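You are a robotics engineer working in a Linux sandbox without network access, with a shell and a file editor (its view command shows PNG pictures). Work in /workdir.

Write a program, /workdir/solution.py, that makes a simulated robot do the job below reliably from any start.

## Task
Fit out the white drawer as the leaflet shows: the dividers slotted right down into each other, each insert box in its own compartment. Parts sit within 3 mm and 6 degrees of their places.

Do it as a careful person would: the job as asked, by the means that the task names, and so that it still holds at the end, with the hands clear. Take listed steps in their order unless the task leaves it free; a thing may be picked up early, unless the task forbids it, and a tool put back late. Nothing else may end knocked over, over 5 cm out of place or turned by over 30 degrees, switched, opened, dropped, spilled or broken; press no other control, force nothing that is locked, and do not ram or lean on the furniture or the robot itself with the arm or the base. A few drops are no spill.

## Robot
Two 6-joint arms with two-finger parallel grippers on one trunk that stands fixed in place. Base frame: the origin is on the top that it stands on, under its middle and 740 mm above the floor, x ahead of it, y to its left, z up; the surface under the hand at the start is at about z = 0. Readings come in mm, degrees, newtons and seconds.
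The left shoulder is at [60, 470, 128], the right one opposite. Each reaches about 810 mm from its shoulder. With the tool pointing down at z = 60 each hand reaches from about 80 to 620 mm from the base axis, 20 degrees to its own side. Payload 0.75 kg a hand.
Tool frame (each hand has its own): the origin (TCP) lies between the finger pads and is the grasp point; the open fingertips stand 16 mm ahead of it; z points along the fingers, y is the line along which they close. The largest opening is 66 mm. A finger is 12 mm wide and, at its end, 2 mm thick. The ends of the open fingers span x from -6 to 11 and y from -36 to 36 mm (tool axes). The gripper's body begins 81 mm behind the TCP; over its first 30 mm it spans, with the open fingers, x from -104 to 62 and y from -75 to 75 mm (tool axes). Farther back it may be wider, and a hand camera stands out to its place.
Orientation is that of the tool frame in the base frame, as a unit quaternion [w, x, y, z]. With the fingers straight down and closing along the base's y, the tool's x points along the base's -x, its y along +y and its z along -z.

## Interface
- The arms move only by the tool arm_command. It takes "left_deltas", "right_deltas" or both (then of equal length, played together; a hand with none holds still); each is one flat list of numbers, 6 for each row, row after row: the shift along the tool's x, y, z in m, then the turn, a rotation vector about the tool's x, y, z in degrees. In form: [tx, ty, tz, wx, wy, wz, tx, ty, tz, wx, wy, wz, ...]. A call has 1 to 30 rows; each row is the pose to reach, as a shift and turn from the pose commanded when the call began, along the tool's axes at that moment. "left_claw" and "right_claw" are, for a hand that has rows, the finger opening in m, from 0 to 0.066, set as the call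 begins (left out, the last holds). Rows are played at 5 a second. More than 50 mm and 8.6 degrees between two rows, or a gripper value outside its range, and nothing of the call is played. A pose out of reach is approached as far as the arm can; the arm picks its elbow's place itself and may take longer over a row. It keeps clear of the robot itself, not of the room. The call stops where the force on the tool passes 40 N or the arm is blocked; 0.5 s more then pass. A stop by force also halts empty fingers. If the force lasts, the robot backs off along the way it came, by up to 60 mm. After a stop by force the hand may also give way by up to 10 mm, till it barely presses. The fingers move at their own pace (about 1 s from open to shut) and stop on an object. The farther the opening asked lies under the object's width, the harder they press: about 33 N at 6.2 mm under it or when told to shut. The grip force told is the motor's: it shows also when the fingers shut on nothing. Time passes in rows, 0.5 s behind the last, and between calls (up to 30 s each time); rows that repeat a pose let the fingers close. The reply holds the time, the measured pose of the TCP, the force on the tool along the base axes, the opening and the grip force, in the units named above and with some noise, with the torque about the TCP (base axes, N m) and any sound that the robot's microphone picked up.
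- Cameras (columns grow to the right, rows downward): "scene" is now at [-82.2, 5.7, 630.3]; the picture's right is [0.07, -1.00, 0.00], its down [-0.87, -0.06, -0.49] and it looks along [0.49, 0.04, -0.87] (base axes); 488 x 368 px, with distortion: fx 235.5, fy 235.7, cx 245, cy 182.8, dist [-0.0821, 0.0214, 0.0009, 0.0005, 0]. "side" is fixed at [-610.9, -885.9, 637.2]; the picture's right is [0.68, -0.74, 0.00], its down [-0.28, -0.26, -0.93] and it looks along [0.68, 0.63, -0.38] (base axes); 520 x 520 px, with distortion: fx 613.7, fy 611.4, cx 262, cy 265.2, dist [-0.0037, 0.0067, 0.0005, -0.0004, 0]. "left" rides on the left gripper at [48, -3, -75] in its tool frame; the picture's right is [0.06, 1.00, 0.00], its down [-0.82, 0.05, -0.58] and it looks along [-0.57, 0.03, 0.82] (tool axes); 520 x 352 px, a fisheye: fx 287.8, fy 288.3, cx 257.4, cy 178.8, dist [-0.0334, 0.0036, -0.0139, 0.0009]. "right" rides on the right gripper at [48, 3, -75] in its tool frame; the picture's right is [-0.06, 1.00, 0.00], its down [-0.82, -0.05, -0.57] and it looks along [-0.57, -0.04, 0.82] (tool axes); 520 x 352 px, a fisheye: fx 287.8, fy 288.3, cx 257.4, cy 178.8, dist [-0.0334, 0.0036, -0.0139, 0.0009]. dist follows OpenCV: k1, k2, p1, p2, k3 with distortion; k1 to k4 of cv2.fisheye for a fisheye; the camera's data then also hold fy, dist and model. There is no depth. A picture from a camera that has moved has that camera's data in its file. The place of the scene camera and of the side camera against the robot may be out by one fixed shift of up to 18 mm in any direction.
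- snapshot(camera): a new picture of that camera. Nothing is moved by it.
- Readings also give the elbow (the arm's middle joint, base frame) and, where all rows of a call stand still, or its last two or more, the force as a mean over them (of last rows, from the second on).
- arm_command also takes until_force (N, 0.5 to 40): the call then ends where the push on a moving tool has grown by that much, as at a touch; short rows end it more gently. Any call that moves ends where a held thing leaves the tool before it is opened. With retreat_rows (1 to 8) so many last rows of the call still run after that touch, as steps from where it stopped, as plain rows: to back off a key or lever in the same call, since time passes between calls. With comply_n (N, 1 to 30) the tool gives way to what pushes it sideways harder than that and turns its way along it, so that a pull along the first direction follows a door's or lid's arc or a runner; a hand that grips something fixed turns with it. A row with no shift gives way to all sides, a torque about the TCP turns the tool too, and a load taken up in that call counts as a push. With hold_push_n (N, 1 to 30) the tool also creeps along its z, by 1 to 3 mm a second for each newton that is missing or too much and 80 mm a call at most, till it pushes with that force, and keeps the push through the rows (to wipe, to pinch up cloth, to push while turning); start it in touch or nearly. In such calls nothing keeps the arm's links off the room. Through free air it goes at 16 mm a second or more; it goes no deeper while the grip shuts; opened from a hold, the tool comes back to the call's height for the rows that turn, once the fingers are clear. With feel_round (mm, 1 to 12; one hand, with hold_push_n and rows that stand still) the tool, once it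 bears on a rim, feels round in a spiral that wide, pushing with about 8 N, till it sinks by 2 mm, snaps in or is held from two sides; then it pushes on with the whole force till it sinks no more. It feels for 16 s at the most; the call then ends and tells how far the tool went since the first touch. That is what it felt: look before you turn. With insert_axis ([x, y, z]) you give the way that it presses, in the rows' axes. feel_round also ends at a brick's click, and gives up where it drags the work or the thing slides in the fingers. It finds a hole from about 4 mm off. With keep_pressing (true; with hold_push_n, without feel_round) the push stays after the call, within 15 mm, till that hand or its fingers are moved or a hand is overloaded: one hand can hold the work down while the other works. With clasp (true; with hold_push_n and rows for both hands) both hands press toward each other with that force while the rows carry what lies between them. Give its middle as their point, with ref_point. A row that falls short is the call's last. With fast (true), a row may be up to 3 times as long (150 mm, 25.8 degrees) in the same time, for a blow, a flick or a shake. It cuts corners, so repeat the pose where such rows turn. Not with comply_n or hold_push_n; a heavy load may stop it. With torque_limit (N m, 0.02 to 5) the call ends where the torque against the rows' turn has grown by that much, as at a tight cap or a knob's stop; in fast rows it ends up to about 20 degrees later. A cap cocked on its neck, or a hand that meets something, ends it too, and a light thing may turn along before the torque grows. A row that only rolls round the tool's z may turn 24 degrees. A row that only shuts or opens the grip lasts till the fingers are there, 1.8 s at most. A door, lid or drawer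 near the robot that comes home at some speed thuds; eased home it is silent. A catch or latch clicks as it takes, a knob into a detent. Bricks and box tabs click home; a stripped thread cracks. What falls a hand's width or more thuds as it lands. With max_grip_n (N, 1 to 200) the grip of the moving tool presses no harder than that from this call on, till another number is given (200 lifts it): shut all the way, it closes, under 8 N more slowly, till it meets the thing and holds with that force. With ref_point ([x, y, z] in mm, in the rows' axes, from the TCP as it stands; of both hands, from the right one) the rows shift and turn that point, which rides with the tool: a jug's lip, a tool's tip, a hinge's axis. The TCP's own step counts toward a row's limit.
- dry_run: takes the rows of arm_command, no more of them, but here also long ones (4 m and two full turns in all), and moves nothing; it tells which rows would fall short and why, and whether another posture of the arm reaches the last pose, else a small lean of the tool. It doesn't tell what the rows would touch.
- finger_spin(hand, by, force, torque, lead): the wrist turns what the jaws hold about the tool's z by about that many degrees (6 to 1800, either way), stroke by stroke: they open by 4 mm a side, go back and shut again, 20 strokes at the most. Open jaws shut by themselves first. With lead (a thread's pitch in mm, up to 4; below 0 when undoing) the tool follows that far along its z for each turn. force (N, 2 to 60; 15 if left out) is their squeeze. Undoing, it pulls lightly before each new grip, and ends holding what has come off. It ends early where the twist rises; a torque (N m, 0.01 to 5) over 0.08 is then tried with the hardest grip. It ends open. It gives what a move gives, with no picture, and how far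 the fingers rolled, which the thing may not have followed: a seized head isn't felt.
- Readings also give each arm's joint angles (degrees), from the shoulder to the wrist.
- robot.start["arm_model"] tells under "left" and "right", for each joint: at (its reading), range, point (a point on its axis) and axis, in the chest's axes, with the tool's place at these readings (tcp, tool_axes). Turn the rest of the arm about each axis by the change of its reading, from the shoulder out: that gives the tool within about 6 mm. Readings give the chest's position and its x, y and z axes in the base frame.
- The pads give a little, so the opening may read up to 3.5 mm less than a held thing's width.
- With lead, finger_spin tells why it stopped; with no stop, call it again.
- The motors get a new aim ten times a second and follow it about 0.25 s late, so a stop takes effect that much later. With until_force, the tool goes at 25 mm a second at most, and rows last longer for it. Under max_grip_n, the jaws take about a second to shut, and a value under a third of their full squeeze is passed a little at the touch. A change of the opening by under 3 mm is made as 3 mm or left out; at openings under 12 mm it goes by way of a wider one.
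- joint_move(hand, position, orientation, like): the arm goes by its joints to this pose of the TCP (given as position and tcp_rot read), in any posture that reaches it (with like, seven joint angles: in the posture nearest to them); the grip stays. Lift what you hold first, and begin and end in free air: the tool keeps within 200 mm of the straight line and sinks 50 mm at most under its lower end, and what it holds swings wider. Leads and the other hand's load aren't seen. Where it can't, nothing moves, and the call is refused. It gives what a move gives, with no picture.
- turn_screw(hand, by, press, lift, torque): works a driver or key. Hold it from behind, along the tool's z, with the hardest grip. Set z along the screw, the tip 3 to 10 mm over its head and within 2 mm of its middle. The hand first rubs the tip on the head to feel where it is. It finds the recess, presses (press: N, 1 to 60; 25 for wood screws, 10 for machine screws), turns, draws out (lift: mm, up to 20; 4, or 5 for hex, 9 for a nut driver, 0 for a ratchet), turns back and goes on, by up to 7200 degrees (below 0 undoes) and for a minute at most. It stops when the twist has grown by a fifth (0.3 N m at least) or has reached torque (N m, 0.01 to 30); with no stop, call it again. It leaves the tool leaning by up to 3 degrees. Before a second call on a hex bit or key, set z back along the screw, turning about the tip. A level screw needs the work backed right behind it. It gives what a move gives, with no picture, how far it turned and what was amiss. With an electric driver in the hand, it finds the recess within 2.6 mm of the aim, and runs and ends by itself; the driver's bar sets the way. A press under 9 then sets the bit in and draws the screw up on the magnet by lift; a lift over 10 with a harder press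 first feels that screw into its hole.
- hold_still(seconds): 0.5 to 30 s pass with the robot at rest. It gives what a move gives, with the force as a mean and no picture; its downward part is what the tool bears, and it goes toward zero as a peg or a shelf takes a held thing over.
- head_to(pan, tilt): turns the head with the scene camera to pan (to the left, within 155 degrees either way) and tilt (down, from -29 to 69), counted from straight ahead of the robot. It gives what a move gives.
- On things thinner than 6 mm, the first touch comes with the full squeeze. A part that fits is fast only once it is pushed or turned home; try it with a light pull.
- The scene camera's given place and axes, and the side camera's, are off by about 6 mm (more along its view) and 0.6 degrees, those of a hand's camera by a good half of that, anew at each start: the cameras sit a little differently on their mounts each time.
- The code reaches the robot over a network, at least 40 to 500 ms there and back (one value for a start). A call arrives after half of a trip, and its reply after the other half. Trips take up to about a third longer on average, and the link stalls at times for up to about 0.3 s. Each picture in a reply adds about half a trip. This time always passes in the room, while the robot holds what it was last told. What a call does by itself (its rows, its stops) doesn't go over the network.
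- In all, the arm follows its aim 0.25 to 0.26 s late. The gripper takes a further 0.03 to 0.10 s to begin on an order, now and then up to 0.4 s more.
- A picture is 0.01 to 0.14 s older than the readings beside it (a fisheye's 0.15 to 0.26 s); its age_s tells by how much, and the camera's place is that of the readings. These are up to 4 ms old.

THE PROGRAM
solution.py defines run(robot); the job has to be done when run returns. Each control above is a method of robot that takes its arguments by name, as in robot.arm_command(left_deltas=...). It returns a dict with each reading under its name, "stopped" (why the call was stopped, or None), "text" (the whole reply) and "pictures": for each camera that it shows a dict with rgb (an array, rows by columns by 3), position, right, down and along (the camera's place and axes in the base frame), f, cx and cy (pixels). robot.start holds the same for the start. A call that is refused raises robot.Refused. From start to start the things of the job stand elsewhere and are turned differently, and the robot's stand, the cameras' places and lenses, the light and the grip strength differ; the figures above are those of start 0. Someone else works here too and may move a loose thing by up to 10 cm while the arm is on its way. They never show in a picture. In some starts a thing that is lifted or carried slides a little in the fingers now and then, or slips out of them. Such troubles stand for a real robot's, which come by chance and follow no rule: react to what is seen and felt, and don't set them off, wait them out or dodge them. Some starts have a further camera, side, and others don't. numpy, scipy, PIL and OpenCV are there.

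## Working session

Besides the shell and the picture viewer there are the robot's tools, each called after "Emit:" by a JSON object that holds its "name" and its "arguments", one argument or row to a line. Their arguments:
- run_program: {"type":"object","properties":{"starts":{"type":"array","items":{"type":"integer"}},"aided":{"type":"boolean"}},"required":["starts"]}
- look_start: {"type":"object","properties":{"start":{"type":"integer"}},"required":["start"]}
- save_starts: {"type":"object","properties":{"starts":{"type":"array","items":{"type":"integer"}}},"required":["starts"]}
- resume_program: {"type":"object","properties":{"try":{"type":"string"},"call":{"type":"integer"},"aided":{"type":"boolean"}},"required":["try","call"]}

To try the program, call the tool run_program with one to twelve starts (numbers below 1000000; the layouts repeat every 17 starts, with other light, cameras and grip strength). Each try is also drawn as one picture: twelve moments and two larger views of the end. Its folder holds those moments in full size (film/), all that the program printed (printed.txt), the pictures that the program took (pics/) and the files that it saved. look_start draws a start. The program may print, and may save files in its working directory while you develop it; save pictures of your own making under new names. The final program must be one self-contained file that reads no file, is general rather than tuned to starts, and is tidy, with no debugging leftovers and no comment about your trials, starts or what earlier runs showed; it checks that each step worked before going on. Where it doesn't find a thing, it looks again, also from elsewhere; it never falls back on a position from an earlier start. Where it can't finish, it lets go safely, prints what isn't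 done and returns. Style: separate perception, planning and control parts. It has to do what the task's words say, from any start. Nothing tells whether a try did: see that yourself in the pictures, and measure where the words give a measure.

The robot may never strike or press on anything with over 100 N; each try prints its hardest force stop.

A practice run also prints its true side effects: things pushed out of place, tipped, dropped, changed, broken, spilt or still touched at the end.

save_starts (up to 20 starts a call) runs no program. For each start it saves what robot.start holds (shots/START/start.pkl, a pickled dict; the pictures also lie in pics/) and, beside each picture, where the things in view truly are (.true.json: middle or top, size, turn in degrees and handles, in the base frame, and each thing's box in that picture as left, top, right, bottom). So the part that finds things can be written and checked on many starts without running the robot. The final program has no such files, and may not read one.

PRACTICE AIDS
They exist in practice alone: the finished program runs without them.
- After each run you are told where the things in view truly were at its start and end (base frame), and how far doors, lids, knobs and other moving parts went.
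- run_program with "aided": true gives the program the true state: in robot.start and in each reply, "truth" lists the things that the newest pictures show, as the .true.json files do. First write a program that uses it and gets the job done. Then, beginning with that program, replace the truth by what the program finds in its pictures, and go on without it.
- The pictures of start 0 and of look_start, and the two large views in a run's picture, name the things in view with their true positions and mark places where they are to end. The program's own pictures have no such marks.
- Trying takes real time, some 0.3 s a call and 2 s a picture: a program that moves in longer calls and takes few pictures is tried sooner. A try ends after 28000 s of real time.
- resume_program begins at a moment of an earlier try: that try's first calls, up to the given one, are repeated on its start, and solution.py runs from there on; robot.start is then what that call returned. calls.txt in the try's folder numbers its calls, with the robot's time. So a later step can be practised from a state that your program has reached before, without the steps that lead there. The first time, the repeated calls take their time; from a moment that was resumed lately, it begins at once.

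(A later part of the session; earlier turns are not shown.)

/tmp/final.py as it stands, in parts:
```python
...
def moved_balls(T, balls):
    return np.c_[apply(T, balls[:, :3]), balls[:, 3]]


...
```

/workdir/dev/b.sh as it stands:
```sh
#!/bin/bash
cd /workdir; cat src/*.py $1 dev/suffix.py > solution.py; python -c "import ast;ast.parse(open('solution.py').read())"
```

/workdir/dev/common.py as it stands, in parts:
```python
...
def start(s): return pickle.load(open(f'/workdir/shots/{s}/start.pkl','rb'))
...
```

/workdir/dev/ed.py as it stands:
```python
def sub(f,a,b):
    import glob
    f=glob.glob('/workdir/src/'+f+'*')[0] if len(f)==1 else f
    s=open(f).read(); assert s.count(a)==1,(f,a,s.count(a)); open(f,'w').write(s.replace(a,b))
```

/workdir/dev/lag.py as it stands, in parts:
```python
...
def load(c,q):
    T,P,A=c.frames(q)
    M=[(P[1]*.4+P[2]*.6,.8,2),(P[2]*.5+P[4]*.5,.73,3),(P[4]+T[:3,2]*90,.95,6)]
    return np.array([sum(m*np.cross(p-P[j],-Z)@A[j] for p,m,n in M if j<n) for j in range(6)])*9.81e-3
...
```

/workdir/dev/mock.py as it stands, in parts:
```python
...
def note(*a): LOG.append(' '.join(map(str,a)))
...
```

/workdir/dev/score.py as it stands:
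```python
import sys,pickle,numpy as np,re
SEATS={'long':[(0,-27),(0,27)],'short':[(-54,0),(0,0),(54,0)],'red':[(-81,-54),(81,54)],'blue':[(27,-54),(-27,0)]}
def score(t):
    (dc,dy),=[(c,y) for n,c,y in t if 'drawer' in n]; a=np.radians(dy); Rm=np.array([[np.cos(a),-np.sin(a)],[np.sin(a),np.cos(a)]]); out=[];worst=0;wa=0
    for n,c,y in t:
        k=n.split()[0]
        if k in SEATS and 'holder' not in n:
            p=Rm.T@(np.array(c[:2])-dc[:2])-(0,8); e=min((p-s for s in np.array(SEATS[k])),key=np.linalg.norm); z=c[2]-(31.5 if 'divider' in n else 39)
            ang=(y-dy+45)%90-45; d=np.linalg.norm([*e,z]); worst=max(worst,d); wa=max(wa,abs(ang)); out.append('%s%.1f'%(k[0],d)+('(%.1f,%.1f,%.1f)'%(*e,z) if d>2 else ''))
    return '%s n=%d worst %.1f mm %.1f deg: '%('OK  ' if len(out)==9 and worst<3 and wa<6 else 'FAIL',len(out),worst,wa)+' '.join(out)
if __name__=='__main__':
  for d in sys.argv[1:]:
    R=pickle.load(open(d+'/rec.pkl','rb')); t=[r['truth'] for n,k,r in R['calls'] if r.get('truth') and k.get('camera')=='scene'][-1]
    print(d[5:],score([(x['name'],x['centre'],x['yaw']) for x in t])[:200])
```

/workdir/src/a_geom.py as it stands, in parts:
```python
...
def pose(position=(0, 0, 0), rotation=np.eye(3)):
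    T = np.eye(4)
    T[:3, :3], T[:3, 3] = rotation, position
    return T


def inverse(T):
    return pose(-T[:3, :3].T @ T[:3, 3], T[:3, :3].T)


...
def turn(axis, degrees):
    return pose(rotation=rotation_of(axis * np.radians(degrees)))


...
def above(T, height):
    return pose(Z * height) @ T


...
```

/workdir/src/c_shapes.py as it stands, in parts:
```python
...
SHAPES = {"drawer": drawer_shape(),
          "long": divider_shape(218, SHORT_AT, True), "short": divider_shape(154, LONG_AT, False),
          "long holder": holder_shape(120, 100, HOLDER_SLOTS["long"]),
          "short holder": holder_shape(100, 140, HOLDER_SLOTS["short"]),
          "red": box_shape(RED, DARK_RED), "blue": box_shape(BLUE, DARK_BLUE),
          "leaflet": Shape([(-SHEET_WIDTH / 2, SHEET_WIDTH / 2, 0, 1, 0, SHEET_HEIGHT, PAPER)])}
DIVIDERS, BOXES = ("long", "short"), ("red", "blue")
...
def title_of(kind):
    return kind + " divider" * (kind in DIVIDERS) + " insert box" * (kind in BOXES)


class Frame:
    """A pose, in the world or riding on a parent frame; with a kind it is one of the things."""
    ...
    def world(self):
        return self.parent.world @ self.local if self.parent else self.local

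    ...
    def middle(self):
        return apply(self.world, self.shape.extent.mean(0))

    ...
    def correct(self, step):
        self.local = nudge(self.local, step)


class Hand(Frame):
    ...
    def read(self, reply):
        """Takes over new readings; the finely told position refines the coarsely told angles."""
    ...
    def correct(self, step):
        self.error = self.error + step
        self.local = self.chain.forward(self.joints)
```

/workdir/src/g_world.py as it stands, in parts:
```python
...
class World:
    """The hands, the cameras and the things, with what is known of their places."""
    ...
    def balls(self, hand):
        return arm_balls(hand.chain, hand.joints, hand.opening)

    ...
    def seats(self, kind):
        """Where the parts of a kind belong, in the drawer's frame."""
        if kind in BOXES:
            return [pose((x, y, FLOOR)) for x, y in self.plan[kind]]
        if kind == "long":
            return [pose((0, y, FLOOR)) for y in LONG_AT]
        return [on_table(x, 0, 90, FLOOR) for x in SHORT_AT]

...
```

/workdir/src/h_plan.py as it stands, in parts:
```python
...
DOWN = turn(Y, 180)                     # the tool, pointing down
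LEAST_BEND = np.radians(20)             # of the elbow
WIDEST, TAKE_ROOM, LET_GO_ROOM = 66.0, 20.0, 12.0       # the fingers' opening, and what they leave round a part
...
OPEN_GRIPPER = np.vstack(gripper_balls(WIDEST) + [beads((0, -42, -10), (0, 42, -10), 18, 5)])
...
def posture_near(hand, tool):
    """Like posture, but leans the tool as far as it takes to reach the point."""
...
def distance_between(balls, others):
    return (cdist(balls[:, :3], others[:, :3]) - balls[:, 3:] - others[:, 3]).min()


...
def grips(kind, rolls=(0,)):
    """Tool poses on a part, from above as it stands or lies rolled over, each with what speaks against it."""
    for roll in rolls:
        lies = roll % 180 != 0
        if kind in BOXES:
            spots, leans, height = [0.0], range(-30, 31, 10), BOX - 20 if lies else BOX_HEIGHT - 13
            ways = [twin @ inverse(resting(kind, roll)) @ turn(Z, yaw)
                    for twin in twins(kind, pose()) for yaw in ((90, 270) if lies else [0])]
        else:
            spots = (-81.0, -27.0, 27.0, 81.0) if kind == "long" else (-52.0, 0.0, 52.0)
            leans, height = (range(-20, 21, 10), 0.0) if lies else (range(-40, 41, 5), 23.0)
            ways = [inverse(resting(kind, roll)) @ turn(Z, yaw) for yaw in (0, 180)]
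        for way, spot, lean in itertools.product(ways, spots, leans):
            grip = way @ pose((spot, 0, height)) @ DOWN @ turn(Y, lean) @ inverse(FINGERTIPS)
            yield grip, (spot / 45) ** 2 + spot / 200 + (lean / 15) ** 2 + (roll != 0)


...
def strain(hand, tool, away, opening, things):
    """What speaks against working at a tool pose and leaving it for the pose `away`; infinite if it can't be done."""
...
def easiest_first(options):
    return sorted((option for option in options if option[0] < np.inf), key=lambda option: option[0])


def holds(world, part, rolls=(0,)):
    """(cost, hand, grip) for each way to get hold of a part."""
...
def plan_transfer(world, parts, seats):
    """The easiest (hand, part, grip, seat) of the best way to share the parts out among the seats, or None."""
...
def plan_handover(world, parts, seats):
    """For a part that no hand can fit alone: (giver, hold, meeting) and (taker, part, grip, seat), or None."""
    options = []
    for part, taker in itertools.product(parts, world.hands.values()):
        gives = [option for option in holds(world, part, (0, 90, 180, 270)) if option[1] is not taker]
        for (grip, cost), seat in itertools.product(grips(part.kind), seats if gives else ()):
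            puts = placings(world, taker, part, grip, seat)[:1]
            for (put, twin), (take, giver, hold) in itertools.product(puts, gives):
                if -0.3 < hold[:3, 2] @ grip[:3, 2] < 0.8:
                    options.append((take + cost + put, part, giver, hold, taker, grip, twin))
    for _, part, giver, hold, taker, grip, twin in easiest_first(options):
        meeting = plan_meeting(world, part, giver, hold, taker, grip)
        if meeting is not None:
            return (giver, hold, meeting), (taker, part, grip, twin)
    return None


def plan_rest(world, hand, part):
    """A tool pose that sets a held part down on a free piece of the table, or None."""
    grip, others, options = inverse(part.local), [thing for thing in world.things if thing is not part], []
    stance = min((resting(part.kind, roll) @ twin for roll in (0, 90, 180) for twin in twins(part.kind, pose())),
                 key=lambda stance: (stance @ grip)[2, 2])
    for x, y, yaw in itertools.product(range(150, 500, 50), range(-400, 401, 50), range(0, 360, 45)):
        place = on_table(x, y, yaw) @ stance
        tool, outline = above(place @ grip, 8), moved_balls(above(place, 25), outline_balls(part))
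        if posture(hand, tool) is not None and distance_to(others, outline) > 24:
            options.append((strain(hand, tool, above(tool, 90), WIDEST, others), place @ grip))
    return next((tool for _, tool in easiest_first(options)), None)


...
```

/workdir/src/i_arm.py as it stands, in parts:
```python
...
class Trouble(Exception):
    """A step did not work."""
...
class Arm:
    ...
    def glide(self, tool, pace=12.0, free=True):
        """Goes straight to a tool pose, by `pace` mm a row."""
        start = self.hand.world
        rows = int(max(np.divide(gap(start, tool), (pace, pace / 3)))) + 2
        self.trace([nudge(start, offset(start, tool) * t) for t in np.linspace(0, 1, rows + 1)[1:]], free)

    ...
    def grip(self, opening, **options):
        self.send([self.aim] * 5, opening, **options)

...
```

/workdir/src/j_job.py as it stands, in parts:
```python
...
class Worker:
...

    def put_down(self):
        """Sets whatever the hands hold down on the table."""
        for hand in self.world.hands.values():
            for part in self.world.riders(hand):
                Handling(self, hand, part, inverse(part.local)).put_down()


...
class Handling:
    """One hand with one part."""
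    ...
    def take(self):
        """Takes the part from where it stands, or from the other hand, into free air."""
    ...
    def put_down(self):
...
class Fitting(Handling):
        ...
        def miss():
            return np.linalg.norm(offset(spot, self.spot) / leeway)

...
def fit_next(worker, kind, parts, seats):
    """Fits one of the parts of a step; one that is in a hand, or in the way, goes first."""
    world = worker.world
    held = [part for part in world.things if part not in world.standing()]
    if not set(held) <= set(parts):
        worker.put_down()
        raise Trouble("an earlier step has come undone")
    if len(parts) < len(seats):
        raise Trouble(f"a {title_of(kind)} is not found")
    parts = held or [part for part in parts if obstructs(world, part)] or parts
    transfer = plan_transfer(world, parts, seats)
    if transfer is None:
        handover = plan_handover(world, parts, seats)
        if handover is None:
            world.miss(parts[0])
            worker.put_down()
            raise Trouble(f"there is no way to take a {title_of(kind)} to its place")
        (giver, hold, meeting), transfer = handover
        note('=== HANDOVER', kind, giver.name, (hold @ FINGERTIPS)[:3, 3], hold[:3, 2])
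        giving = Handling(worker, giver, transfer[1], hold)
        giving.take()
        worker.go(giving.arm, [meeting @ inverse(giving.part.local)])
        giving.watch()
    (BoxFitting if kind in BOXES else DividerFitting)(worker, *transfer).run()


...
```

```bash
cd /workdir; python - <<'E'
exec(open('dev/ed.py').read())
sub('h','''            leans, height = (range(-20, 21, 10), 0.0) if lies else (range(-40, 41, 5), 23.0)
''','''            leans, height = (range(-20, 21, 10), 0.0) if lies else (range(-40, 41, 5), 23.0)
            if lies:
                spots += tuple(SHAPES[kind].extent[:, 0] + (8, -8))
''')
sub('h','''def plan_rest(world, hand, part):
    """A tool pose that sets a held part down on a free piece of the table, or None."""''','''def plan_rest(world, hand, part, seats):
    """A tool pose that sets a held part down on the bare table, best where it can be taken to a seat; or None."""''')
sub('h','''            options.append((strain(hand, tool, above(tool, 90), WIDEST, others), place @ grip))
    return next((tool for _, tool in easiest_first(options)), None)
''','''            options.append((strain(hand, tool, above(tool, 90), WIDEST, others) + abs(y) / 100, place))
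    rests = [Frame(place, kind=part.kind) for _, place in easiest_first(options)[:40]]
    handy = (rest for rest in rests if plan_transfer(world, [rest], seats) or plan_handover(world, [rest], seats))
    return next((rest.world @ grip for rest in itertools.chain(handy, rests)), None)
''')
sub('j','''    def put_down(self):
        """Sets whatever the hands hold down on the table."""''','''    def put_down(self, seats=()):
        """Sets whatever the hands hold down on the table, handy for the given seats."""''')
sub('j','''inverse(part.local)).put_down()''','''inverse(part.local)).put_down(seats)''')
sub('j','''    def put_down(self):
        tool = plan_rest(self.world, self.hand, self.part)''','''    def put_down(self, seats):
        tool = plan_rest(self.world, self.hand, self.part, seats)''')
sub('j','''            world.miss(parts[0])
            worker.put_down()
            raise Trouble(f"there is no way to take a {title_of(kind)} to its place")''','''            for _, hand, grip in holds(world, parts[0], ROLLS)[:1]:
                Handling(worker, hand, parts[0], grip).take()
            worker.put_down(seats)
            world.miss(parts[0])
            raise Trouble(f"a {title_of(kind)} could not be fitted from where it lay")''')
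sub('h','''holds(world, part, (0, 90, 180, 270))''','''holds(world, part, ROLLS)''')
sub('h','''LEAST_BEND =''','''ROLLS = (0, 90, 180, 270)               # the ways in which a part may have rolled over
LEAST_BEND =''')
s=open('dev/flat.py').read()
s=s.replace("tot+=1\n","""tot+=1
        if not ok and holds(w,p,ROLLS):
            _,h,gr=holds(w,p,ROLLS)[0]; keep=p.local; h.motors=posture_near(h,above(p.world@gr,95)); h.correct(np.zeros(6)); p.parent=h; p.local=inverse(gr)
            T=plan_rest(w,h,p,seats[:1]); p.parent=None; p.local=keep
            if T is not None:
                p.local=T@inverse(gr); ok=plan_transfer(w,[p],seats[:1]) or plan_handover(w,[p],seats[:1]); print('  rest',N,kind,p.middle.round(),bool(ok),'%.1fs'%(time.time()-t0))
""")
open('dev/flat.py','w').write(s)
E
(python dev/flat.py 0 2 > /tmp/a.txt; python dev/flat.py 2 2 >> /tmp/a.txt ) & (python dev/flat.py 1 4 2 > /tmp/b.txt;  python dev/flat.py 3 2 >> /tmp/b.txt); wait; cat /tmp/a.txt /tmp/b.txt
```

```text
1 short gap 8 [ 325. -312.    3.] -80 holds [] seat [0. 0.] 0.3s
1 short gap 0 [ 317. -312.    3.] -84 holds [] seat [0. 0.] 0.3s
10 short gap 2 [ 264. -259.    3.] -67 holds [] seat [0. 0.] 0.3s
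  rest 10 short [ 450. -400.    3.] False 1.1s
10 short gap 15 [ 450. -400.    3.] 135 holds [('r', -52), ('r', -52), ('r', -52), ('r', 69), ('r', -52)] seat [54.  0.] 1.2s
  rest 13 short [ 400. -250.    3.] False 5.1s
13 short gap 21 [ 400. -250.    3.] 180 holds [('r', 0), ('r', 0), ('r', 0), ('r', 0), ('r', 52)] seat [54.  0.] 5.2s
5 of 68
  rest 1 short [450. -50.   3.] True 1.8s
1 short gap 1 [ 317. -308.    3.] -84 holds [] seat [0. 0.] 0.3s
10 short gap 8 [ 272. -260.    3.] -69 holds [] seat [54.  0.] 0.3s
10 short gap 2 [ 264. -259.    3.] -68 holds [] seat [0. 0.] 0.3s
  rest 14 short [ 250. -400.    3.] False 1.4s
14 short gap 45 [ 250. -400.    3.] -180 holds [('r', 0), ('r', 0), ('r', 0), ('r', 0), ('r', 0)] seat [54.  0.] 1.5s
  rest 14 short [ 150. -400.    3.] False 1.5s
14 short gap 1 [ 150. -400.    3.] 180 holds [('r', -52), ('r', -52), ('r', -69), ('r', -69), ('r', -69)] seat [54.  0.] 1.6s
5 of 68
  rest 0 red [400.  50.  23.] True 1.2s
  rest 1 blue [150.   0.  23.] True 1.3s
  rest 2 red [150. 150.  23.] True 1.2s
0 of 68
  rest 1 short [450. -50.   3.] True 1.6s
10 short gap 9 [ 279. -273.    3.] -71 holds [] seat [54.  0.] 0.3s
10 short gap 1 [ 268. -269.    3.] -67 holds [] seat [-54.   0.] 0.3s
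12 short gap 0 [ 134. -298.    3.] -102 holds [] seat [-54.   0.] 0.2s
  rest 13 short [ 400. -250.    3.] False 5.1s
13 short gap 47 [ 400. -250.    3.] 180 holds [('r', 0), ('r', 0), ('r', 0), ('r', 0), ('r', 52)] seat [54.  0.] 5.2s
4 of 68
```

```bash
cd /workdir; cat > dev/x_drop2.py <<'E'


_take=Handling.take; _X={'done':[],'deny':0}
def _tk(self):
    src=self.part.parent; y=self.part.local[1,3]; _take(self); k=self.part.kind
    rng=_X.setdefault('rng',np.random.default_rng(int(abs(self.worker.robot.start['left_position'][0])*10)))
    if isinstance(src,Hand) or k in _X['done'] or k=='blue': return
    if k in DIVIDERS:
        if src is None or abs(y)<10: return
        step=src.world[:3,1]*np.sign(y)*rng.uniform(8,26)
        self.arm.glide(pose(step)@self.hand.world)
    else:
        self.arm.glide(self.hand.world@turn(Y,-35)); _X['deny']=rng.random()<.6
    _X['done'].append(k)
    note('! DROP'); self.arm.grip(self.hand.opening+6); raise Trouble('test drop')
Handling.take=_tk
_ph=plan_handover
def plan_handover(*a):
    if _X['deny']: _X['deny']=0; return None
    return _ph(*a)
E
dev/b.sh dev/x_drop2.py
```

```text
(no output)
```

Emit:
{"name": "run_program", "arguments": {
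  "starts": [238,239,240,241,242,243,245,246,247,249],
  "aided": true
}}

```text
start 238: the program ran to its end; ended at 937 s after 491 calls; force stops 0; side effects: none; picture: runs/023_start238/film.png
truly, at the start (base frame, mm): white drawer middle [232.0, 21.0, 31.0], turned -96.0 degrees; long divider middle [242.0, 324.0, 29.0], turned -66.0 degrees; long divider middle [296.0, 348.0, 29.0], turned -66.0 degrees; short divider middle [154.0, -259.0, 29.0], turned -75.0 degrees; short divider middle [202.0, -246.0, 29.0], turned -75.0 degrees; short divider middle [251.0, -233.0, 29.0], turned -75.0 degrees; red insert box middle [451.0, 290.0, 30.0], turned 143.0 degrees; red insert box middle [340.0, -191.0, 30.0], turned -115.0 degrees; blue insert box middle [516.0, -387.0, 30.0], turned 123.0 degrees; blue insert box middle [394.0, 210.0, 30.0], turned 0.0 degrees; wide slotted holder middle [202.0, -246.0, 11.0], turned -75.0 degrees; short slotted holder middle [269.0, 336.0, 11.0], turned -66.0 degrees; leaflet middle [549.0, 0.0, 133.0], turned -90.0 degrees
truly, at the end (base frame, mm): white drawer middle [232.0, 21.0, 31.0], turned -96.0 degrees; long divider middle [213.0, 22.0, 32.0], turned -96.0 degrees; long divider middle [267.0, 17.0, 32.0], turned -95.0 degrees; short divider middle [245.0, 74.0, 32.0], turned 175.0 degrees; short divider middle [235.0, -34.0, 32.0], turned 175.0 degrees; short divider middle [240.0, 20.0, 32.0], turned 174.0 degrees; red insert box middle [196.0, 105.0, 39.0], turned 174.0 degrees; red insert box middle [287.0, -65.0, 39.0], turned 85.0 degrees; blue insert box middle [183.0, -2.0, 39.0], turned 82.0 degrees; blue insert box middle [243.0, 45.0, 39.0], turned -96.0 degrees; short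 slotted holder middle [276.0, 340.0, 11.0], turned -66.0 degrees; wide slotted holder middle [201.0, -246.0, 11.0], turned -76.0 degrees
Trouble: test drop
Trouble: test drop
Trouble: test drop
Trouble: a red insert box could not be fitted from where it lay
The drawer is fitted out.

start 239: the program ran to its end; ended at 1451 s after 610 calls; force stops 0; side effects: none; picture: runs/023_start239/film.png
truly, at the start (base frame, mm): white drawer middle [291.0, -99.0, 31.0], turned -95.0 degrees; long divider middle [201.0, 162.0, 29.0], turned -58.0 degrees; long divider middle [252.0, 194.0, 29.0], turned -58.0 degrees; short divider middle [177.0, -350.0, 29.0], turned -84.0 degrees; short divider middle [227.0, -345.0, 29.0], turned -84.0 degrees; short divider middle [276.0, -339.0, 29.0], turned -84.0 degrees; red insert box middle [403.0, 313.0, 30.0], turned 133.0 degrees; red insert box middle [377.0, -285.0, 30.0], turned 49.0 degrees; blue insert box middle [488.0, -373.0, 30.0], turned 137.0 degrees; blue insert box middle [409.0, 98.0, 30.0], turned -176.0 degrees; short slotted holder middle [227.0, 178.0, 11.0], turned -58.0 degrees; wide slotted holder middle [227.0, -345.0, 11.0], turned -84.0 degrees; leaflet middle [598.0, -94.0, 133.0], turned -91.0 degrees
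truly, at the end (base frame, mm): white drawer middle [294.0, -95.0, 31.0], turned -95.0 degrees; long divider middle [329.0, -97.0, 32.0], turned -95.0 degrees; long divider middle [275.0, -93.0, 32.0], turned -95.0 degrees; short divider middle [297.0, -149.0, 32.0], turned 177.0 degrees; short divider middle [302.0, -95.0, 32.0], turned 176.0 degrees; short divider middle [306.0, -41.0, 32.0], turned 176.0 degrees; red insert box middle [256.0, -11.0, 39.0], turned 175.0 degrees; red insert box middle [349.0, -181.0, 39.0], turned 85.0 degrees; blue insert box middle [245.0, -120.0, 39.0], turned 177.0 degrees; blue insert box middle [304.0, -69.0, 39.0], turned 178.0 degrees; wide slotted holder middle [226.0, -345.0, 11.0], turned -84.0 degrees; short slotted holder middle [228.0, 179.0, 11.0], turned -58.0 degrees
Trouble: test drop
Trouble: test drop
Trouble: test drop
Trouble: stopped in row 8 (right hand): the held thing left the tool; the commanded pose is now the measured one
Trouble: a red insert box could not be fitted from where it lay
Trouble: the right arm fell short
Trouble: the right arm fell short
Trouble: the right arm fell short
The drawer is fitted out.

start 240: the program ran to its end; ended at 1011 s after 466 calls; force stops 0; side effects: none; picture: runs/023_start240/film.png
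truly, at the start (base frame, mm): white drawer middle [276.0, 54.0, 31.0], turned -106.0 degrees; long divider middle [243.0, 352.0, 29.0], turned -70.0 degrees; long divider middle [299.0, 372.0, 29.0], turned -70.0 degrees; short divider middle [160.0, -178.0, 29.0], turned -124.0 degrees; short divider middle [201.0, -206.0, 29.0], turned -124.0 degrees; short divider middle [242.0, -234.0, 29.0], turned -124.0 degrees; red insert box middle [461.0, 346.0, 30.0], turned -173.0 degrees; red insert box middle [455.0, -126.0, 30.0], turned 75.0 degrees; blue insert box middle [340.0, -206.0, 30.0], turned -160.0 degrees; blue insert box middle [427.0, 252.0, 30.0], turned 157.0 degrees; wide slotted holder middle [201.0, -206.0, 11.0], turned -124.0 degrees; short slotted holder middle [271.0, 362.0, 11.0], turned -70.0 degrees; leaflet middle [605.0, 34.0, 133.0], turned -90.0 degrees
truly, at the end (base frame, mm): white drawer middle [276.0, 54.0, 31.0], turned -106.0 degrees; long divider middle [258.0, 59.0, 32.0], turned -106.0 degrees; long divider middle [310.0, 44.0, 32.0], turned -106.0 degrees; short divider middle [299.0, 103.0, 32.0], turned 164.0 degrees; short divider middle [269.0, 0.0, 32.0], turned 165.0 degrees; short divider middle [284.0, 52.0, 32.0], turned -16.0 degrees; red insert box middle [254.0, 144.0, 39.0], turned -107.0 degrees; red insert box middle [313.0, -40.0, 39.0], turned 74.0 degrees; blue insert box middle [226.0, 40.0, 39.0], turned 165.0 degrees; blue insert box middle [290.0, 78.0, 39.0], turned 165.0 degrees; short slotted holder middle [270.0, 362.0, 11.0], turned -70.0 degrees; wide slotted holder middle [201.0, -206.0, 11.0], turned -124.0 degrees
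Trouble: test drop
Trouble: test drop
Trouble: test drop
The drawer is fitted out.

start 241: the program ran to its end; ended at 1025 s after 508 calls; force stops 0; side effects: none; picture: runs/023_start241/film.png
truly, at the start (base frame, mm): white drawer middle [289.0, 36.0, 31.0], turned -99.0 degrees; long divider middle [199.0, 381.0, 29.0], turned -87.0 degrees; long divider middle [259.0, 384.0, 29.0], turned -87.0 degrees; short divider middle [158.0, -216.0, 29.0], turned -94.0 degrees; short divider middle [208.0, -220.0, 29.0], turned -94.0 degrees; short divider middle [258.0, -224.0, 29.0], turned -94.0 degrees; red insert box middle [362.0, 256.0, 30.0], turned -55.0 degrees; red insert box middle [352.0, -171.0, 30.0], turned -76.0 degrees; blue insert box middle [479.0, -281.0, 30.0], turned -38.0 degrees; blue insert box middle [532.0, 310.0, 30.0], turned -9.0 degrees; leaflet middle [533.0, 11.0, 133.0], turned -89.0 degrees; wide slotted holder middle [208.0, -220.0, 11.0], turned -94.0 degrees; short slotted holder middle [229.0, 382.0, 11.0], turned -87.0 degrees
truly, at the end (base frame, mm): white drawer middle [289.0, 35.0, 31.0], turned -99.0 degrees; long divider middle [270.0, 38.0, 32.0], turned -99.0 degrees; long divider middle [324.0, 29.0, 32.0], turned -99.0 degrees; short divider middle [305.0, 86.0, 32.0], turned 171.0 degrees; short divider middle [289.0, -20.0, 32.0], turned 171.0 degrees; short divider middle [297.0, 34.0, 32.0], turned 171.0 degrees; red insert box middle [257.0, 120.0, 39.0], turned 81.0 degrees; red insert box middle [338.0, -54.0, 39.0], turned -9.0 degrees; blue insert box middle [240.0, 16.0, 39.0], turned -11.0 degrees; blue insert box middle [302.0, 59.0, 39.0], turned -98.0 degrees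; short slotted holder middle [229.0, 382.0, 11.0], turned -87.0 degrees; wide slotted holder middle [208.0, -220.0, 11.0], turned -94.0 degrees
Trouble: test drop
Trouble: test drop
Trouble: test drop
Trouble: a red insert box could not be fitted from where it lay
The drawer is fitted out.

start 242: the program ran to its end; ended at 969 s after 443 calls; force stops 0; side effects: none; picture: runs/023_start242/film.png
truly, at the start (base frame, mm): white drawer middle [300.0, 85.0, 31.0], turned -94.0 degrees; long divider middle [191.0, 382.0, 29.0], turned -109.0 degrees; long divider middle [248.0, 363.0, 29.0], turned -109.0 degrees; short divider middle [232.0, -196.0, 29.0], turned -67.0 degrees; short divider middle [278.0, -176.0, 29.0], turned -67.0 degrees; short divider middle [324.0, -156.0, 29.0], turned -67.0 degrees; red insert box middle [406.0, 361.0, 30.0], turned 44.0 degrees; red insert box middle [437.0, -103.0, 30.0], turned 58.0 degrees; blue insert box middle [431.0, -251.0, 30.0], turned -173.0 degrees; blue insert box middle [399.0, 279.0, 30.0], turned -110.0 degrees; wide slotted holder middle [278.0, -176.0, 11.0], turned -67.0 degrees; leaflet middle [599.0, 100.0, 133.0], turned -90.0 degrees; short slotted holder middle [219.0, 373.0, 11.0], turned -109.0 degrees
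truly, at the end (base frame, mm): white drawer middle [300.0, 85.0, 31.0], turned -94.0 degrees; long divider middle [282.0, 86.0, 32.0], turned -94.0 degrees; long divider middle [336.0, 82.0, 32.0], turned -94.0 degrees; short divider middle [305.0, 31.0, 32.0], turned 176.0 degrees; short divider middle [309.0, 84.0, 32.0], turned 175.0 degrees; short divider middle [312.0, 138.0, 32.0], turned 176.0 degrees; red insert box middle [261.0, 170.0, 39.0], turned 86.0 degrees; red insert box middle [356.0, -1.0, 39.0], turned 86.0 degrees; blue insert box middle [253.0, 61.0, 39.0], turned 178.0 degrees; blue insert box middle [310.0, 110.0, 39.0], turned -94.0 degrees; short slotted holder middle [220.0, 373.0, 11.0], turned -109.0 degrees; wide slotted holder middle [277.0, -177.0, 11.0], turned -67.0 degrees
Trouble: test drop
Trouble: test drop
Trouble: test drop
The drawer is fitted out.

start 243: the program ran to its end; ended at 1083 s after 521 calls; force stops 0; side effects: none; picture: runs/023_start243/film.png
truly, at the start (base frame, mm): white drawer middle [289.0, 15.0, 31.0], turned -88.0 degrees; long divider middle [212.0, 301.0, 29.0], turned -121.0 degrees; long divider middle [263.0, 269.0, 29.0], turned -121.0 degrees; short divider middle [133.0, -272.0, 29.0], turned -64.0 degrees; short divider middle [178.0, -250.0, 29.0], turned -64.0 degrees; short divider middle [222.0, -228.0, 29.0], turned -64.0 degrees; red insert box middle [375.0, 299.0, 30.0], turned 41.0 degrees; red insert box middle [405.0, -242.0, 30.0], turned -122.0 degrees; blue insert box middle [399.0, -396.0, 30.0], turned -73.0 degrees; blue insert box middle [531.0, 313.0, 30.0], turned -164.0 degrees; wide slotted holder middle [178.0, -250.0, 11.0], turned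 -64.0 degrees; short slotted holder middle [237.0, 285.0, 11.0], turned -121.0 degrees; leaflet middle [588.0, -7.0, 133.0], turned -92.0 degrees
truly, at the end (base frame, mm): white drawer middle [351.0, -28.0, 31.0], turned -88.0 degrees; long divider middle [385.0, -27.0, 32.0], turned 92.0 degrees; long divider middle [331.0, -29.0, 32.0], turned -88.0 degrees; short divider middle [359.0, -27.0, 32.0], turned -178.0 degrees; short divider middle [361.0, -81.0, 32.0], turned -178.0 degrees; short divider middle [356.0, 26.0, 32.0], turned -178.0 degrees; red insert box middle [303.0, 50.0, 39.0], turned 3.0 degrees; red insert box middle [417.0, -105.0, 39.0], turned -178.0 degrees; blue insert box middle [305.0, -57.0, 39.0], turned -89.0 degrees; blue insert box middle [357.0, -2.0, 39.0], turned 92.0 degrees; short slotted holder middle [237.0, 285.0, 11.0], turned -121.0 degrees; wide slotted holder middle [175.0, -252.0, 11.0], turned -63.0 degrees
Trouble: the drawer is not seen where it should be
Trouble: test drop
Trouble: test drop
Trouble: test drop
Trouble: a red insert box could not be fitted from where it lay
The drawer is fitted out.

start 245: the program ran to its end; ended at 1063 s after 512 calls; force stops 0; side effects: none; picture: runs/023_start245/film.png
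truly, at the start (base frame, mm): white drawer middle [280.0, -2.0, 31.0], turned -91.0 degrees; long divider middle [243.0, 298.0, 29.0], turned -70.0 degrees; long divider middle [300.0, 319.0, 29.0], turned -70.0 degrees; short divider middle [127.0, -241.0, 29.0], turned -117.0 degrees; short divider middle [172.0, -264.0, 29.0], turned -117.0 degrees; short divider middle [216.0, -287.0, 29.0], turned -117.0 degrees; red insert box middle [464.0, 280.0, 30.0], turned -163.0 degrees; red insert box middle [398.0, -216.0, 30.0], turned -79.0 degrees; blue insert box middle [442.0, -344.0, 30.0], turned 13.0 degrees; blue insert box middle [425.0, 98.0, 30.0], turned 176.0 degrees; wide slotted holder middle [172.0, -264.0, 11.0], turned -117.0 degrees; short slotted holder middle [272.0, 309.0, 11.0], turned -70.0 degrees; leaflet middle [601.0, 7.0, 133.0], turned -91.0 degrees
truly, at the end (base frame, mm): white drawer middle [280.0, -2.0, 31.0], turned -91.0 degrees; long divider middle [261.0, -2.0, 32.0], turned -91.0 degrees; long divider middle [315.0, -2.0, 32.0], turned -91.0 degrees; short divider middle [287.0, -56.0, 32.0], turned -179.0 degrees; short divider middle [288.0, -2.0, 32.0], turned 179.0 degrees; short divider middle [290.0, 51.0, 32.0], turned -180.0 degrees; red insert box middle [237.0, 80.0, 39.0], turned 178.0 degrees; red insert box middle [341.0, -84.0, 39.0], turned -89.0 degrees; blue insert box middle [235.0, -28.0, 39.0], turned -1.0 degrees; blue insert box middle [290.0, 24.0, 39.0], turned 89.0 degrees; short slotted holder middle [271.0, 309.0, 11.0], turned -70.0 degrees; wide slotted holder middle [173.0, -265.0, 11.0], turned -117.0 degrees
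Trouble: test drop
Trouble: test drop
Trouble: test drop
Trouble: a red insert box could not be fitted from where it lay
The drawer is fitted out.

start 246: the program ran to its end; ended at 1055 s after 525 calls; force stops 0; side effects: none; picture: runs/023_start246/film.png
truly, at the start (base frame, mm): white drawer middle [278.0, 3.0, 31.0], turned -174.0 degrees; long divider middle [241.0, 306.0, 29.0], turned -84.0 degrees; long divider middle [300.0, 312.0, 29.0], turned -84.0 degrees; short divider middle [177.0, -294.0, 29.0], turned -84.0 degrees; short divider middle [227.0, -289.0, 29.0], turned -84.0 degrees; short divider middle [277.0, -285.0, 29.0], turned -84.0 degrees; red insert box middle [560.0, 280.0, 30.0], turned -52.0 degrees; red insert box middle [398.0, -171.0, 30.0], turned -104.0 degrees; blue insert box middle [413.0, -334.0, 30.0], turned -153.0 degrees; blue insert box middle [375.0, 245.0, 30.0], turned -128.0 degrees; wide slotted holder middle [227.0, -289.0, 11.0], turned -84.0 degrees; short slotted holder middle [270.0, 309.0, 11.0], turned -84.0 degrees; leaflet middle [602.0, -12.0, 133.0], turned -89.0 degrees
truly, at the end (base frame, mm): white drawer middle [278.0, 4.0, 31.0], turned -174.0 degrees; long divider middle [276.0, 23.0, 32.0], turned 6.0 degrees; long divider middle [281.0, -31.0, 32.0], turned 6.0 degrees; short divider middle [279.0, -4.0, 32.0], turned -84.0 degrees; short divider middle [225.0, -10.0, 32.0], turned -84.0 degrees; short divider middle [332.0, 1.0, 32.0], turned -84.0 degrees; red insert box middle [353.0, 59.0, 39.0], turned -174.0 degrees; red insert box middle [205.0, -65.0, 39.0], turned 95.0 degrees; blue insert box middle [306.0, -3.0, 39.0], turned -84.0 degrees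; blue insert box middle [246.0, 47.0, 39.0], turned -175.0 degrees; short slotted holder middle [269.0, 310.0, 11.0], turned -84.0 degrees; wide slotted holder middle [225.0, -290.0, 11.0], turned -85.0 degrees
Trouble: test drop
Trouble: test drop
Trouble: test drop
Trouble: a red insert box could not be fitted from where it lay
The drawer is fitted out.

start 247: the program ran to its end; ended at 1047 s after 523 calls; force stops 0; side effects: none; picture: runs/023_start247/film.png
truly, at the start (base frame, mm): white drawer middle [293.0, 87.0, 31.0], turned -89.0 degrees; long divider middle [215.0, 356.0, 29.0], turned -110.0 degrees; long divider middle [271.0, 336.0, 29.0], turned -110.0 degrees; short divider middle [180.0, -231.0, 29.0], turned -64.0 degrees; short divider middle [225.0, -209.0, 29.0], turned -64.0 degrees; short divider middle [270.0, -187.0, 29.0], turned -64.0 degrees; red insert box middle [530.0, 378.0, 30.0], turned 3.0 degrees; red insert box middle [391.0, -143.0, 30.0], turned 63.0 degrees; blue insert box middle [470.0, -259.0, 30.0], turned -135.0 degrees; blue insert box middle [381.0, 289.0, 30.0], turned -82.0 degrees; short slotted holder middle [243.0, 346.0, 11.0], turned -110.0 degrees; wide slotted holder middle [225.0, -209.0, 11.0], turned -64.0 degrees; leaflet middle [599.0, 50.0, 133.0], turned -90.0 degrees
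truly, at the end (base frame, mm): white drawer middle [293.0, 87.0, 31.0], turned -89.0 degrees; long divider middle [275.0, 86.0, 32.0], turned -89.0 degrees; long divider middle [329.0, 88.0, 32.0], turned -89.0 degrees; short divider middle [302.0, 33.0, 32.0], turned -177.0 degrees; short divider middle [301.0, 141.0, 32.0], turned -178.0 degrees; short divider middle [302.0, 87.0, 32.0], turned -178.0 degrees; red insert box middle [246.0, 166.0, 39.0], turned 1.0 degrees; red insert box middle [357.0, 7.0, 39.0], turned 92.0 degrees; blue insert box middle [248.0, 58.0, 39.0], turned -177.0 degrees; blue insert box middle [301.0, 113.0, 39.0], turned -180.0 degrees; short slotted holder middle [243.0, 347.0, 11.0], turned -111.0 degrees; wide slotted holder middle [226.0, -209.0, 11.0], turned -64.0 degrees
Trouble: test drop
Trouble: the fingers missed the long divider
Trouble: the long divider is not seen where it should be
Trouble: the long divider is not seen where it should be
Trouble: test drop
Trouble: test drop
The drawer is fitted out.

start 249: the program ran to its end; ended at 1115 s after 569 calls; force stops 1, the hardest at 40 N; side effects: none; picture: runs/023_start249/film.png
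truly, at the start (base frame, mm): white drawer middle [368.0, 46.0, 31.0], turned -93.0 degrees; long divider middle [176.0, 332.0, 29.0], turned -106.0 degrees; long divider middle [233.0, 316.0, 29.0], turned -106.0 degrees; short divider middle [203.0, -201.0, 29.0], turned -84.0 degrees; short divider middle [252.0, -196.0, 29.0], turned -84.0 degrees; short divider middle [302.0, -191.0, 29.0], turned -84.0 degrees; red insert box middle [446.0, 369.0, 30.0], turned -51.0 degrees; red insert box middle [428.0, -144.0, 30.0], turned -111.0 degrees; blue insert box middle [500.0, -247.0, 30.0], turned -47.0 degrees; blue insert box middle [409.0, 295.0, 30.0], turned -87.0 degrees; wide slotted holder middle [252.0, -196.0, 11.0], turned -84.0 degrees; short slotted holder middle [204.0, 324.0, 11.0], turned -106.0 degrees; leaflet middle [599.0, 50.0, 133.0], turned -90.0 degrees
truly, at the end (base frame, mm): white drawer middle [368.0, 46.0, 31.0], turned -93.0 degrees; long divider middle [349.0, 48.0, 32.0], turned 87.0 degrees; long divider middle [403.0, 45.0, 32.0], turned -93.0 degrees; short divider middle [379.0, 100.0, 32.0], turned 177.0 degrees; short divider middle [374.0, -8.0, 32.0], turned 177.0 degrees; short divider middle [376.0, 46.0, 32.0], turned 177.0 degrees; red insert box middle [327.0, 130.0, 39.0], turned 179.0 degrees; red insert box middle [426.0, -36.0, 39.0], turned -93.0 degrees; blue insert box middle [320.0, 22.0, 39.0], turned -93.0 degrees; blue insert box middle [378.0, 72.0, 39.0], turned 178.0 degrees; short slotted holder middle [204.0, 324.0, 11.0], turned -106.0 degrees; wide slotted holder middle [253.0, -196.0, 11.0], turned -84.0 degrees
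Trouble: test drop
Trouble: test drop
Trouble: stopped in row 1 (right hand): the force on the tool passed its limit at 40 N (the readings are from after the stop); the commanded pose is now the measured one
Trouble: test drop
Trouble: a red insert box could not be fitted from where it lay
The drawer is fitted out.
```

```bash
cd /workdir; python dev/score.py runs/023_start* | cut -c1-200; python - <<'E'
import pickle,numpy as np,glob
np.set_printoptions(suppress=True,precision=1,linewidth=200)
d=pickle.load(open('runs/023_start239/rec.pkl','rb'))
for i,(n,k,r) in enumerate(d['calls']):
    if 'reach' in r['text']: print(i+1,len(k['right_deltas'])//6,r['right_position'],r['right_joint angles'],r['left_position'],[l[55:] for l in r['text'].split('\n') if 'reach' in l])
E
grep -B7 "fell short" runs/023_start239/log.txt | grep -E "===|TROUB|appr"| cut -c1-140
```

```text
023_start238 OK   n=9 worst 2.1 mm 2.0 deg: l1.1 l0.6 s0.8 s1.0 s0.5 r1.9 r2.1(-1.2,1.7,0.0) b1.0 b2.0(2.0,0.4,0.0)
023_start239 OK   n=9 worst 2.3 mm 3.0 deg: l1.2 l0.6 s0.7 s0.9 s1.2 r1.0 r0.3 b2.3(2.2,-0.6,0.0) b0.4
023_start240 OK   n=9 worst 1.8 mm 1.0 deg: l0.6 l0.7 s1.0 s0.5 s0.6 r0.6 r1.0 b1.8 b1.2
023_start241 OK   n=9 worst 2.3 mm 2.0 deg: l0.6 l0.8 s1.2 s0.8 s0.6 r2.3(2.1,1.1,0.0) r0.8 b0.8 b1.7
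023_start242 OK   n=9 worst 1.6 mm 2.0 deg: l1.1 l1.3 s1.0 s1.2 s0.6 r1.6 r0.9 b0.8 b1.4
023_start243 OK   n=9 worst 2.2 mm 1.0 deg: l1.1 l1.2 s0.9 s0.9 s1.2 r1.6 r2.2(-1.7,1.3,0.0) b1.1 b1.6
023_start245 OK   n=9 worst 1.8 mm 2.0 deg: l0.6 l0.8 s0.5 s0.5 s1.4 r1.6 r0.4 b1.5 b1.8
023_start246 OK   n=9 worst 1.9 mm 1.0 deg: l0.5 l0.8 s0.5 s0.7 s1.0 r1.1 r1.6 b1.9 b0.3
023_start247 OK   n=9 worst 1.3 mm 2.0 deg: l1.3 l1.2 s0.5 s1.1 s1.1 r1.3 r0.6 b1.3 b1.2
023_start249 OK   n=9 worst 2.2 mm 2.0 deg: l1.1 l1.0 s0.7 s1.0 s0.7 r1.0 r2.2(-2.1,0.2,0.0) b0.9 b0.8
497 9 [351.6, -159.8, 81.5] [56.0, 50.4, 0.0, 52.6, -24.1, 123.2, -25.8] [256.2, -29.1, 172.0] ['an: row 4 (row 4: the arm would meet the other arm; short by 4.0 mm and 1.0 degrees)']
508 8 [338.0, -90.8, 132.8] [61.9, 50.0, 0.0, 37.0, -23.6, 123.6, -20.6] [227.1, 8.2, 255.2] ['an: row 3 (row 3: the arm would meet the other arm; short by 10.0 mm and 3.0 degrees)']
515 8 [314.3, -50.7, 159.1] [66.8, 46.1, 0.0, 36.1, -22.9, 117.5, -14.8] [198.3, 44.1, 337.8] ['an: row 5 (row 5: the arm would meet the other arm; short by 5.0 mm and 2.0 degrees)']
[497 1186s] TROUBLE the right arm fell short
[508 1211s] TROUBLE the right arm fell short
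[515 1227s] TROUBLE the right arm fell short
```

```bash
cd /workdir; grep -E "^\[(48[0-9]|49[0-9]|50[0-9]|51[0-9]|52[0-9]) " runs/023_start239/log.txt | grep -v -E "LOOK|slots" | cut -c1-150; cat > /tmp/d3.py <<'E'
import pickle,re,glob
exec(''.join(open(f).read() for f in sorted(glob.glob('src/*.py'))))
np.set_printoptions(suppress=True,precision=0,linewidth=200)
res=[]
for f in sorted(glob.glob('runs/02[023]_*/rec.pkl')):
    d=pickle.load(open(f,'rb')); w=World(d['start'])
    for i,(n,k,r) in enumerate(d['calls']):
        if n!='arm_command': continue
        for h in w.hands.values(): h.read(r)
        A,B=[w.balls(h) for h in w.hands.values()]
        D=np.array([[distance_between(a,b) for b in B] for a in A])
        A,B=[moved_balls(h.world,OPEN_GRIPPER) for h in w.hands.values()]
        if D.min()<16 or 'other arm' in r['text']: res.append((f[5:17],i+1,round(D.min()),np.unravel_index(D.argmin(),D.shape),round(distance_between(A,B)),'other arm' in r['text']))
seen=set()
for r in res:
    key=(r[0],r[1]//30,r[-1])
    if key not in seen or r[-1]: print(r[0],r[1],r[2],*map(int,r[3]),*r[4:])
    seen.add(key)
E
python /tmp/d3.py
```

```text
[480 1157s]    inch [ 3.  -1.3 -1.5 -2.4 -3.2  0.1] 3.60
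[481 1159s]    inch [ 2.5 -0.9 -2.  -2.3 -3.1 -0. ] 3.17
[483 1159s]   at [56.1 60.5] [ 2.6 -1.3 58.3 -2.3 -3.2 -0. ] F [ 3.4  4.  -0.4] grip [-0.7  0.2  8.5  1.5 55.1  1.3]
[483 1159s]   lined up [ 2.6 -1.3 -1.7 -2.3 -3.2 -0. ] 3.33
[486 1164s]   at [39.  41.3] [ 1.6 -0.7 40.2 -0.9 -1.9  0. ] F [-0.4  0.8  1.2] grip [-0.7  0.2  8.1  1.5 55.3  1.4]
[489 1168s] HARDLY 157 red sup 0.80 all 0.95 blur 1.7; sup 0.80 all 0.94 blur 5.9; sup 0.80 all 0.94 blur 17.3; r[ 0.  -0.2 -0.1  0.1 -0.   0. ] l[ 0.
[489 1168s]   at [20.4 20.7] [ 1.4  0.4 20.6 -0.2  0.2  0.1] F [-2.4 -3.3  0.6] grip [-0.9  0.2  8.1  1.5 54.5  1.4]
[492 1174s] HARDLY 158 red sup 0.81 all 0.92 blur 1.7; sup 0.81 all 0.92 blur 5.9; sup 0.81 all 0.92 blur 17.2; r[ 0.1  0.3 -0.  -0.   0.1  0. ] l[ 0.
[492 1174s]   at [15.9 16.2] [ 0.5  0.9 16.1  0.1  0.3  0.1] F [-1.  -0.2  0.8] grip [-1.1  0.2  7.8  1.6 54.2  1.5]
[495 1179s] HARDLY 159 red sup 0.80 all 0.93 blur 0.4; sup 0.81 all 0.93 blur 5.7; sup 0.82 all 0.93 blur 17.1; r[-0.  -0.1 -0.  -0.  -0.   0. ] l[-0.
[495 1179s]   at [16.1 16.6] [ 0.3  0.5 16.4 -0.1  0.5  0.2] F [-1.6 -1.4 -0. ] grip [-1.2  0.2  7.7  1.5 54.1  1.5]
[497 1186s] TROUBLE the right arm fell short
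[508 1211s] TROUBLE the right arm fell short
[515 1227s] TROUBLE the right arm fell short
[523 1251s] stock drawer 0.98 long holder 0.98 long 0.97 short holder 0.98 short 0.94 short 0.95 red 0.91 blue 0.94 blue 0.94 leaflet 0.00 long 0.97 s
[525 1256s] inspect 0.91 l 0.99/36 z-0.5 s 0.98/24 z-0.2 s 0.97/18 z-0.4 r 0.88/3 z0.5 l 0.99/38 z-0.4 s 0.97/18 z-0.5 r 0.83/7 z-0.9
[528 1267s] inspect 0.98 l 0.96/11 z-0.6 s 0.94/8 z0.4 s 0.00/0 z-0.4 r 0.94/17 z0.4 l 0.96/13 z-0.2 s 0.96/10 z-0.4 r 0.00/0 z-0.8
[528 1267s] === FIT blue right grip [ 0.  0. 47.] 0.00 seat [ 27. -54.] 180.00
020_start216 127 14 0 1 4 False
020_start217 103 12 1 1 1 False
020_start219 153 15 1 1 -2 False
022_start227 289 12 0 1 -1 False
022_start232 204 9 3 4 9 False
023_start238 379 16 0 0 15 False
023_start239 429 14 1 0 1 False
023_start239 497 15 0 6 22 True
023_start239 498 15 0 6 22 False
023_start239 508 8 0 6 8 True
023_start239 510 15 0 6 5 False
023_start239 515 2 0 5 -8 True
023_start241 376 15 0 1 12 False
023_start243 111 15 1 1 -5 False
023_start243 120 0 1 1 -4 False
023_start243 404 5 1 1 5 False
023_start246 400 5 0 1 -8 False
023_start249 302 9 3 4 9 False
```

```bash
cd /workdir; grep -E "^\[(19[0-9]|20[0-9]) " runs/022_start232/log.txt | grep -v -E "LOOK|slots" | cut -c1-150; python dev/sum.py runs/022_start232 | sed 's/<H[^>]*>//g' | cut -c1-150;  python dev/sum.py runs/023_start{247,249} | sed 's/<H[^>]*>//g' | grep -E "##|\{" | cut -c1-520
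```

```text
[190 364s]   approach 0 [-0.5  0.2 -1.1 -0.1 -0.2  0.1]
[191 366s]   width 5.40
[194 371s]   held F [ 0.3  0.2 -2. ] grip [-0.4 -0.1 -1.5  0.7 -1.3 -0.6]
[197 382s]   held F [1.5 2.9 0.3] grip [-0.8 -0.1 -1.5  0.3 -2.5 -0.5]
[197 382s] === FIT short left grip [ 0.  0. 23.] 20.00 seat [0. 0.] 90.00
[201 390s]   approach 34 [-0.1  0.3  0.2  0.1  2.1  0.2]
[203 392s]   approach 34 [ 0.  -1.2 -0.4  0.2  0.1  0.2]
[205 395s]   approach 0 [ 1.2 -0.4  1.   0.1 -0.6 -0.2]
[206 398s]   width 5.40
[209 403s] HARDLY 68 short sup 0.67 all 0.91 blur 3.0; sup 0.68 all 0.91 blur 8.8; sup 0.66 all 0.91 blur 25.1; l[-0.  -0.1  0.2  0.   0.   0. ] f [ 1
[209 403s]   at [126.  146.2] [-95.1 -85.1 136.1  -6.5  -5.2 -86.4] F [ 0.4 -0.2  0.6] grip [ 2.  -0.   2.4 -0.2  1.4 -0.2]
## runs/022_start232
 <N1 .13/.42 .15/.42 .24/.49>  {24 TROUBLE the drawer is not seen where it should be}
[33 92s] long L s27 l0:aa..| 39/42 18 0 => -0.1 -0.2 -0.0 -0.8 -0.1 0.0
[69 150s] long L s27 l0:aa.| 40 18 -1 => -0.4 0.0 -0.5 0.5 0.3 0.1
[104 211s] short R s0 l5:aa.....| 36 16 0 => -0.3 0.0 -0.1 0.5 -0.2 -0.3
[146 283s] short L s52 l20:aa.| 37 18 0 => -1.1 0.6 0.0 0.9 0.0 -0.3
[182 350s] short R HANDOVERaaa
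[197 382s] short L s0 l20:aaa ....| 37 17 0 => -0.2 0.5 -0.3 0.9 -0.4 0.3
[240 455s] red L s0 l0:aa.| 40 18 6 => -0.2 -0.5 0.3 -0.0 0.4 -1.5
[274 504s] red R s0 l10:aa.| 41 21 6 => 1.4 -1.8 -0.2 -0.1 -0.0 -0.6
[309 556s] blue L s0 l0:aa ... | 41 20 4 => -0.1 -0.2 -0.1 -0.5 1.7 1.6
[347 619s] blue R s0 l10:aaa.| 40 17 4 => 0.3 -0.7 -0.5 0.3 0.2 -2.3 END 716s real 950.04
## runs/023_start247
[24 64s] long L s27 l0:aa {36 ! DROP} {37 TROUBLE test drop} {44 ! found long [272.7 309.1  43.3] 68.76 2.87}
[50 133s] long L s27 l0:  a a a a {62 TROUBLE the fingers missed the long divider}
[73 189s] long L s27 l0: <N17 .43/.82 .45/.83 .56/.83> <N18 .50/.89 .49/.90 .59/.90> {77 TROUBLE the long divider is not seen where it should be}
[86 227s] long L s27 l0: <N21 .40/.81 .45/.82 .42/.82> <N22 .48/.89 .50/.90 .52/.91> {90 TROUBLE the long divider is not seen where it should be} {96 ! found long [286.7 320.5  22.6] 69.90 0.36}
[176 400s] short R s0 l5:aa {187 ! DROP} {188 TROUBLE test drop}  {196 ! found short [ 166.3 -245.7   44.8] 117.34 1.43}
[335 695s] red L s0 l0:aa {347 ! DROP} {348 TROUBLE test drop} <N111 .00/.00 .00/.00 .00/.00> <N112 .00/.00 .00/.00 .00/.00> <N113 .00/.00 .00/.00 .00/.00> {356 ! found red [562.3 374.5  31.4] 108.41 0.28}
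## runs/023_start249
[24 62s] long L s27 l0:aa {36 ! DROP} {37 TROUBLE test drop}  {44 ! found long [252.5 323.   44.6] 73.73 0.58}
[136 261s] short R s0 l5:aa {147 ! DROP} {148 TROUBLE test drop} {156 ! found short [ 161.5 -218.3    3.8] 96.39 88.92}
[198 392s] short R HANDOVERaaaa {209 STOP/SOUND stopped in row 1 (right hand): the force on the tool passed its limit at 40 N (the readings are from after the stop); the commanded pose is} {209 TROUBLE stopped in row 1 (right hand): the force on the tool passed its limit at 40 N (the readings are from after the stop); the commanded pose is no}
[335 656s] red L s0 l0:aaa {348 ! DROP} {349 TROUBLE test drop} <N113 .00/.00 .00/.00 .00/.00> <N114 .00/.00 .00/.00 .00/.00> <N115 .00/.00 .00/.00 .00/.00> {357 ! found red [547.1 442.   23.6] 124.87 88.93}
[411 799s] red L REST {417 TROUBLE a red insert box could not be fitted from where it lay} {425 ! found red [198.6   1.8  23.5] -0.30 89.59}
```

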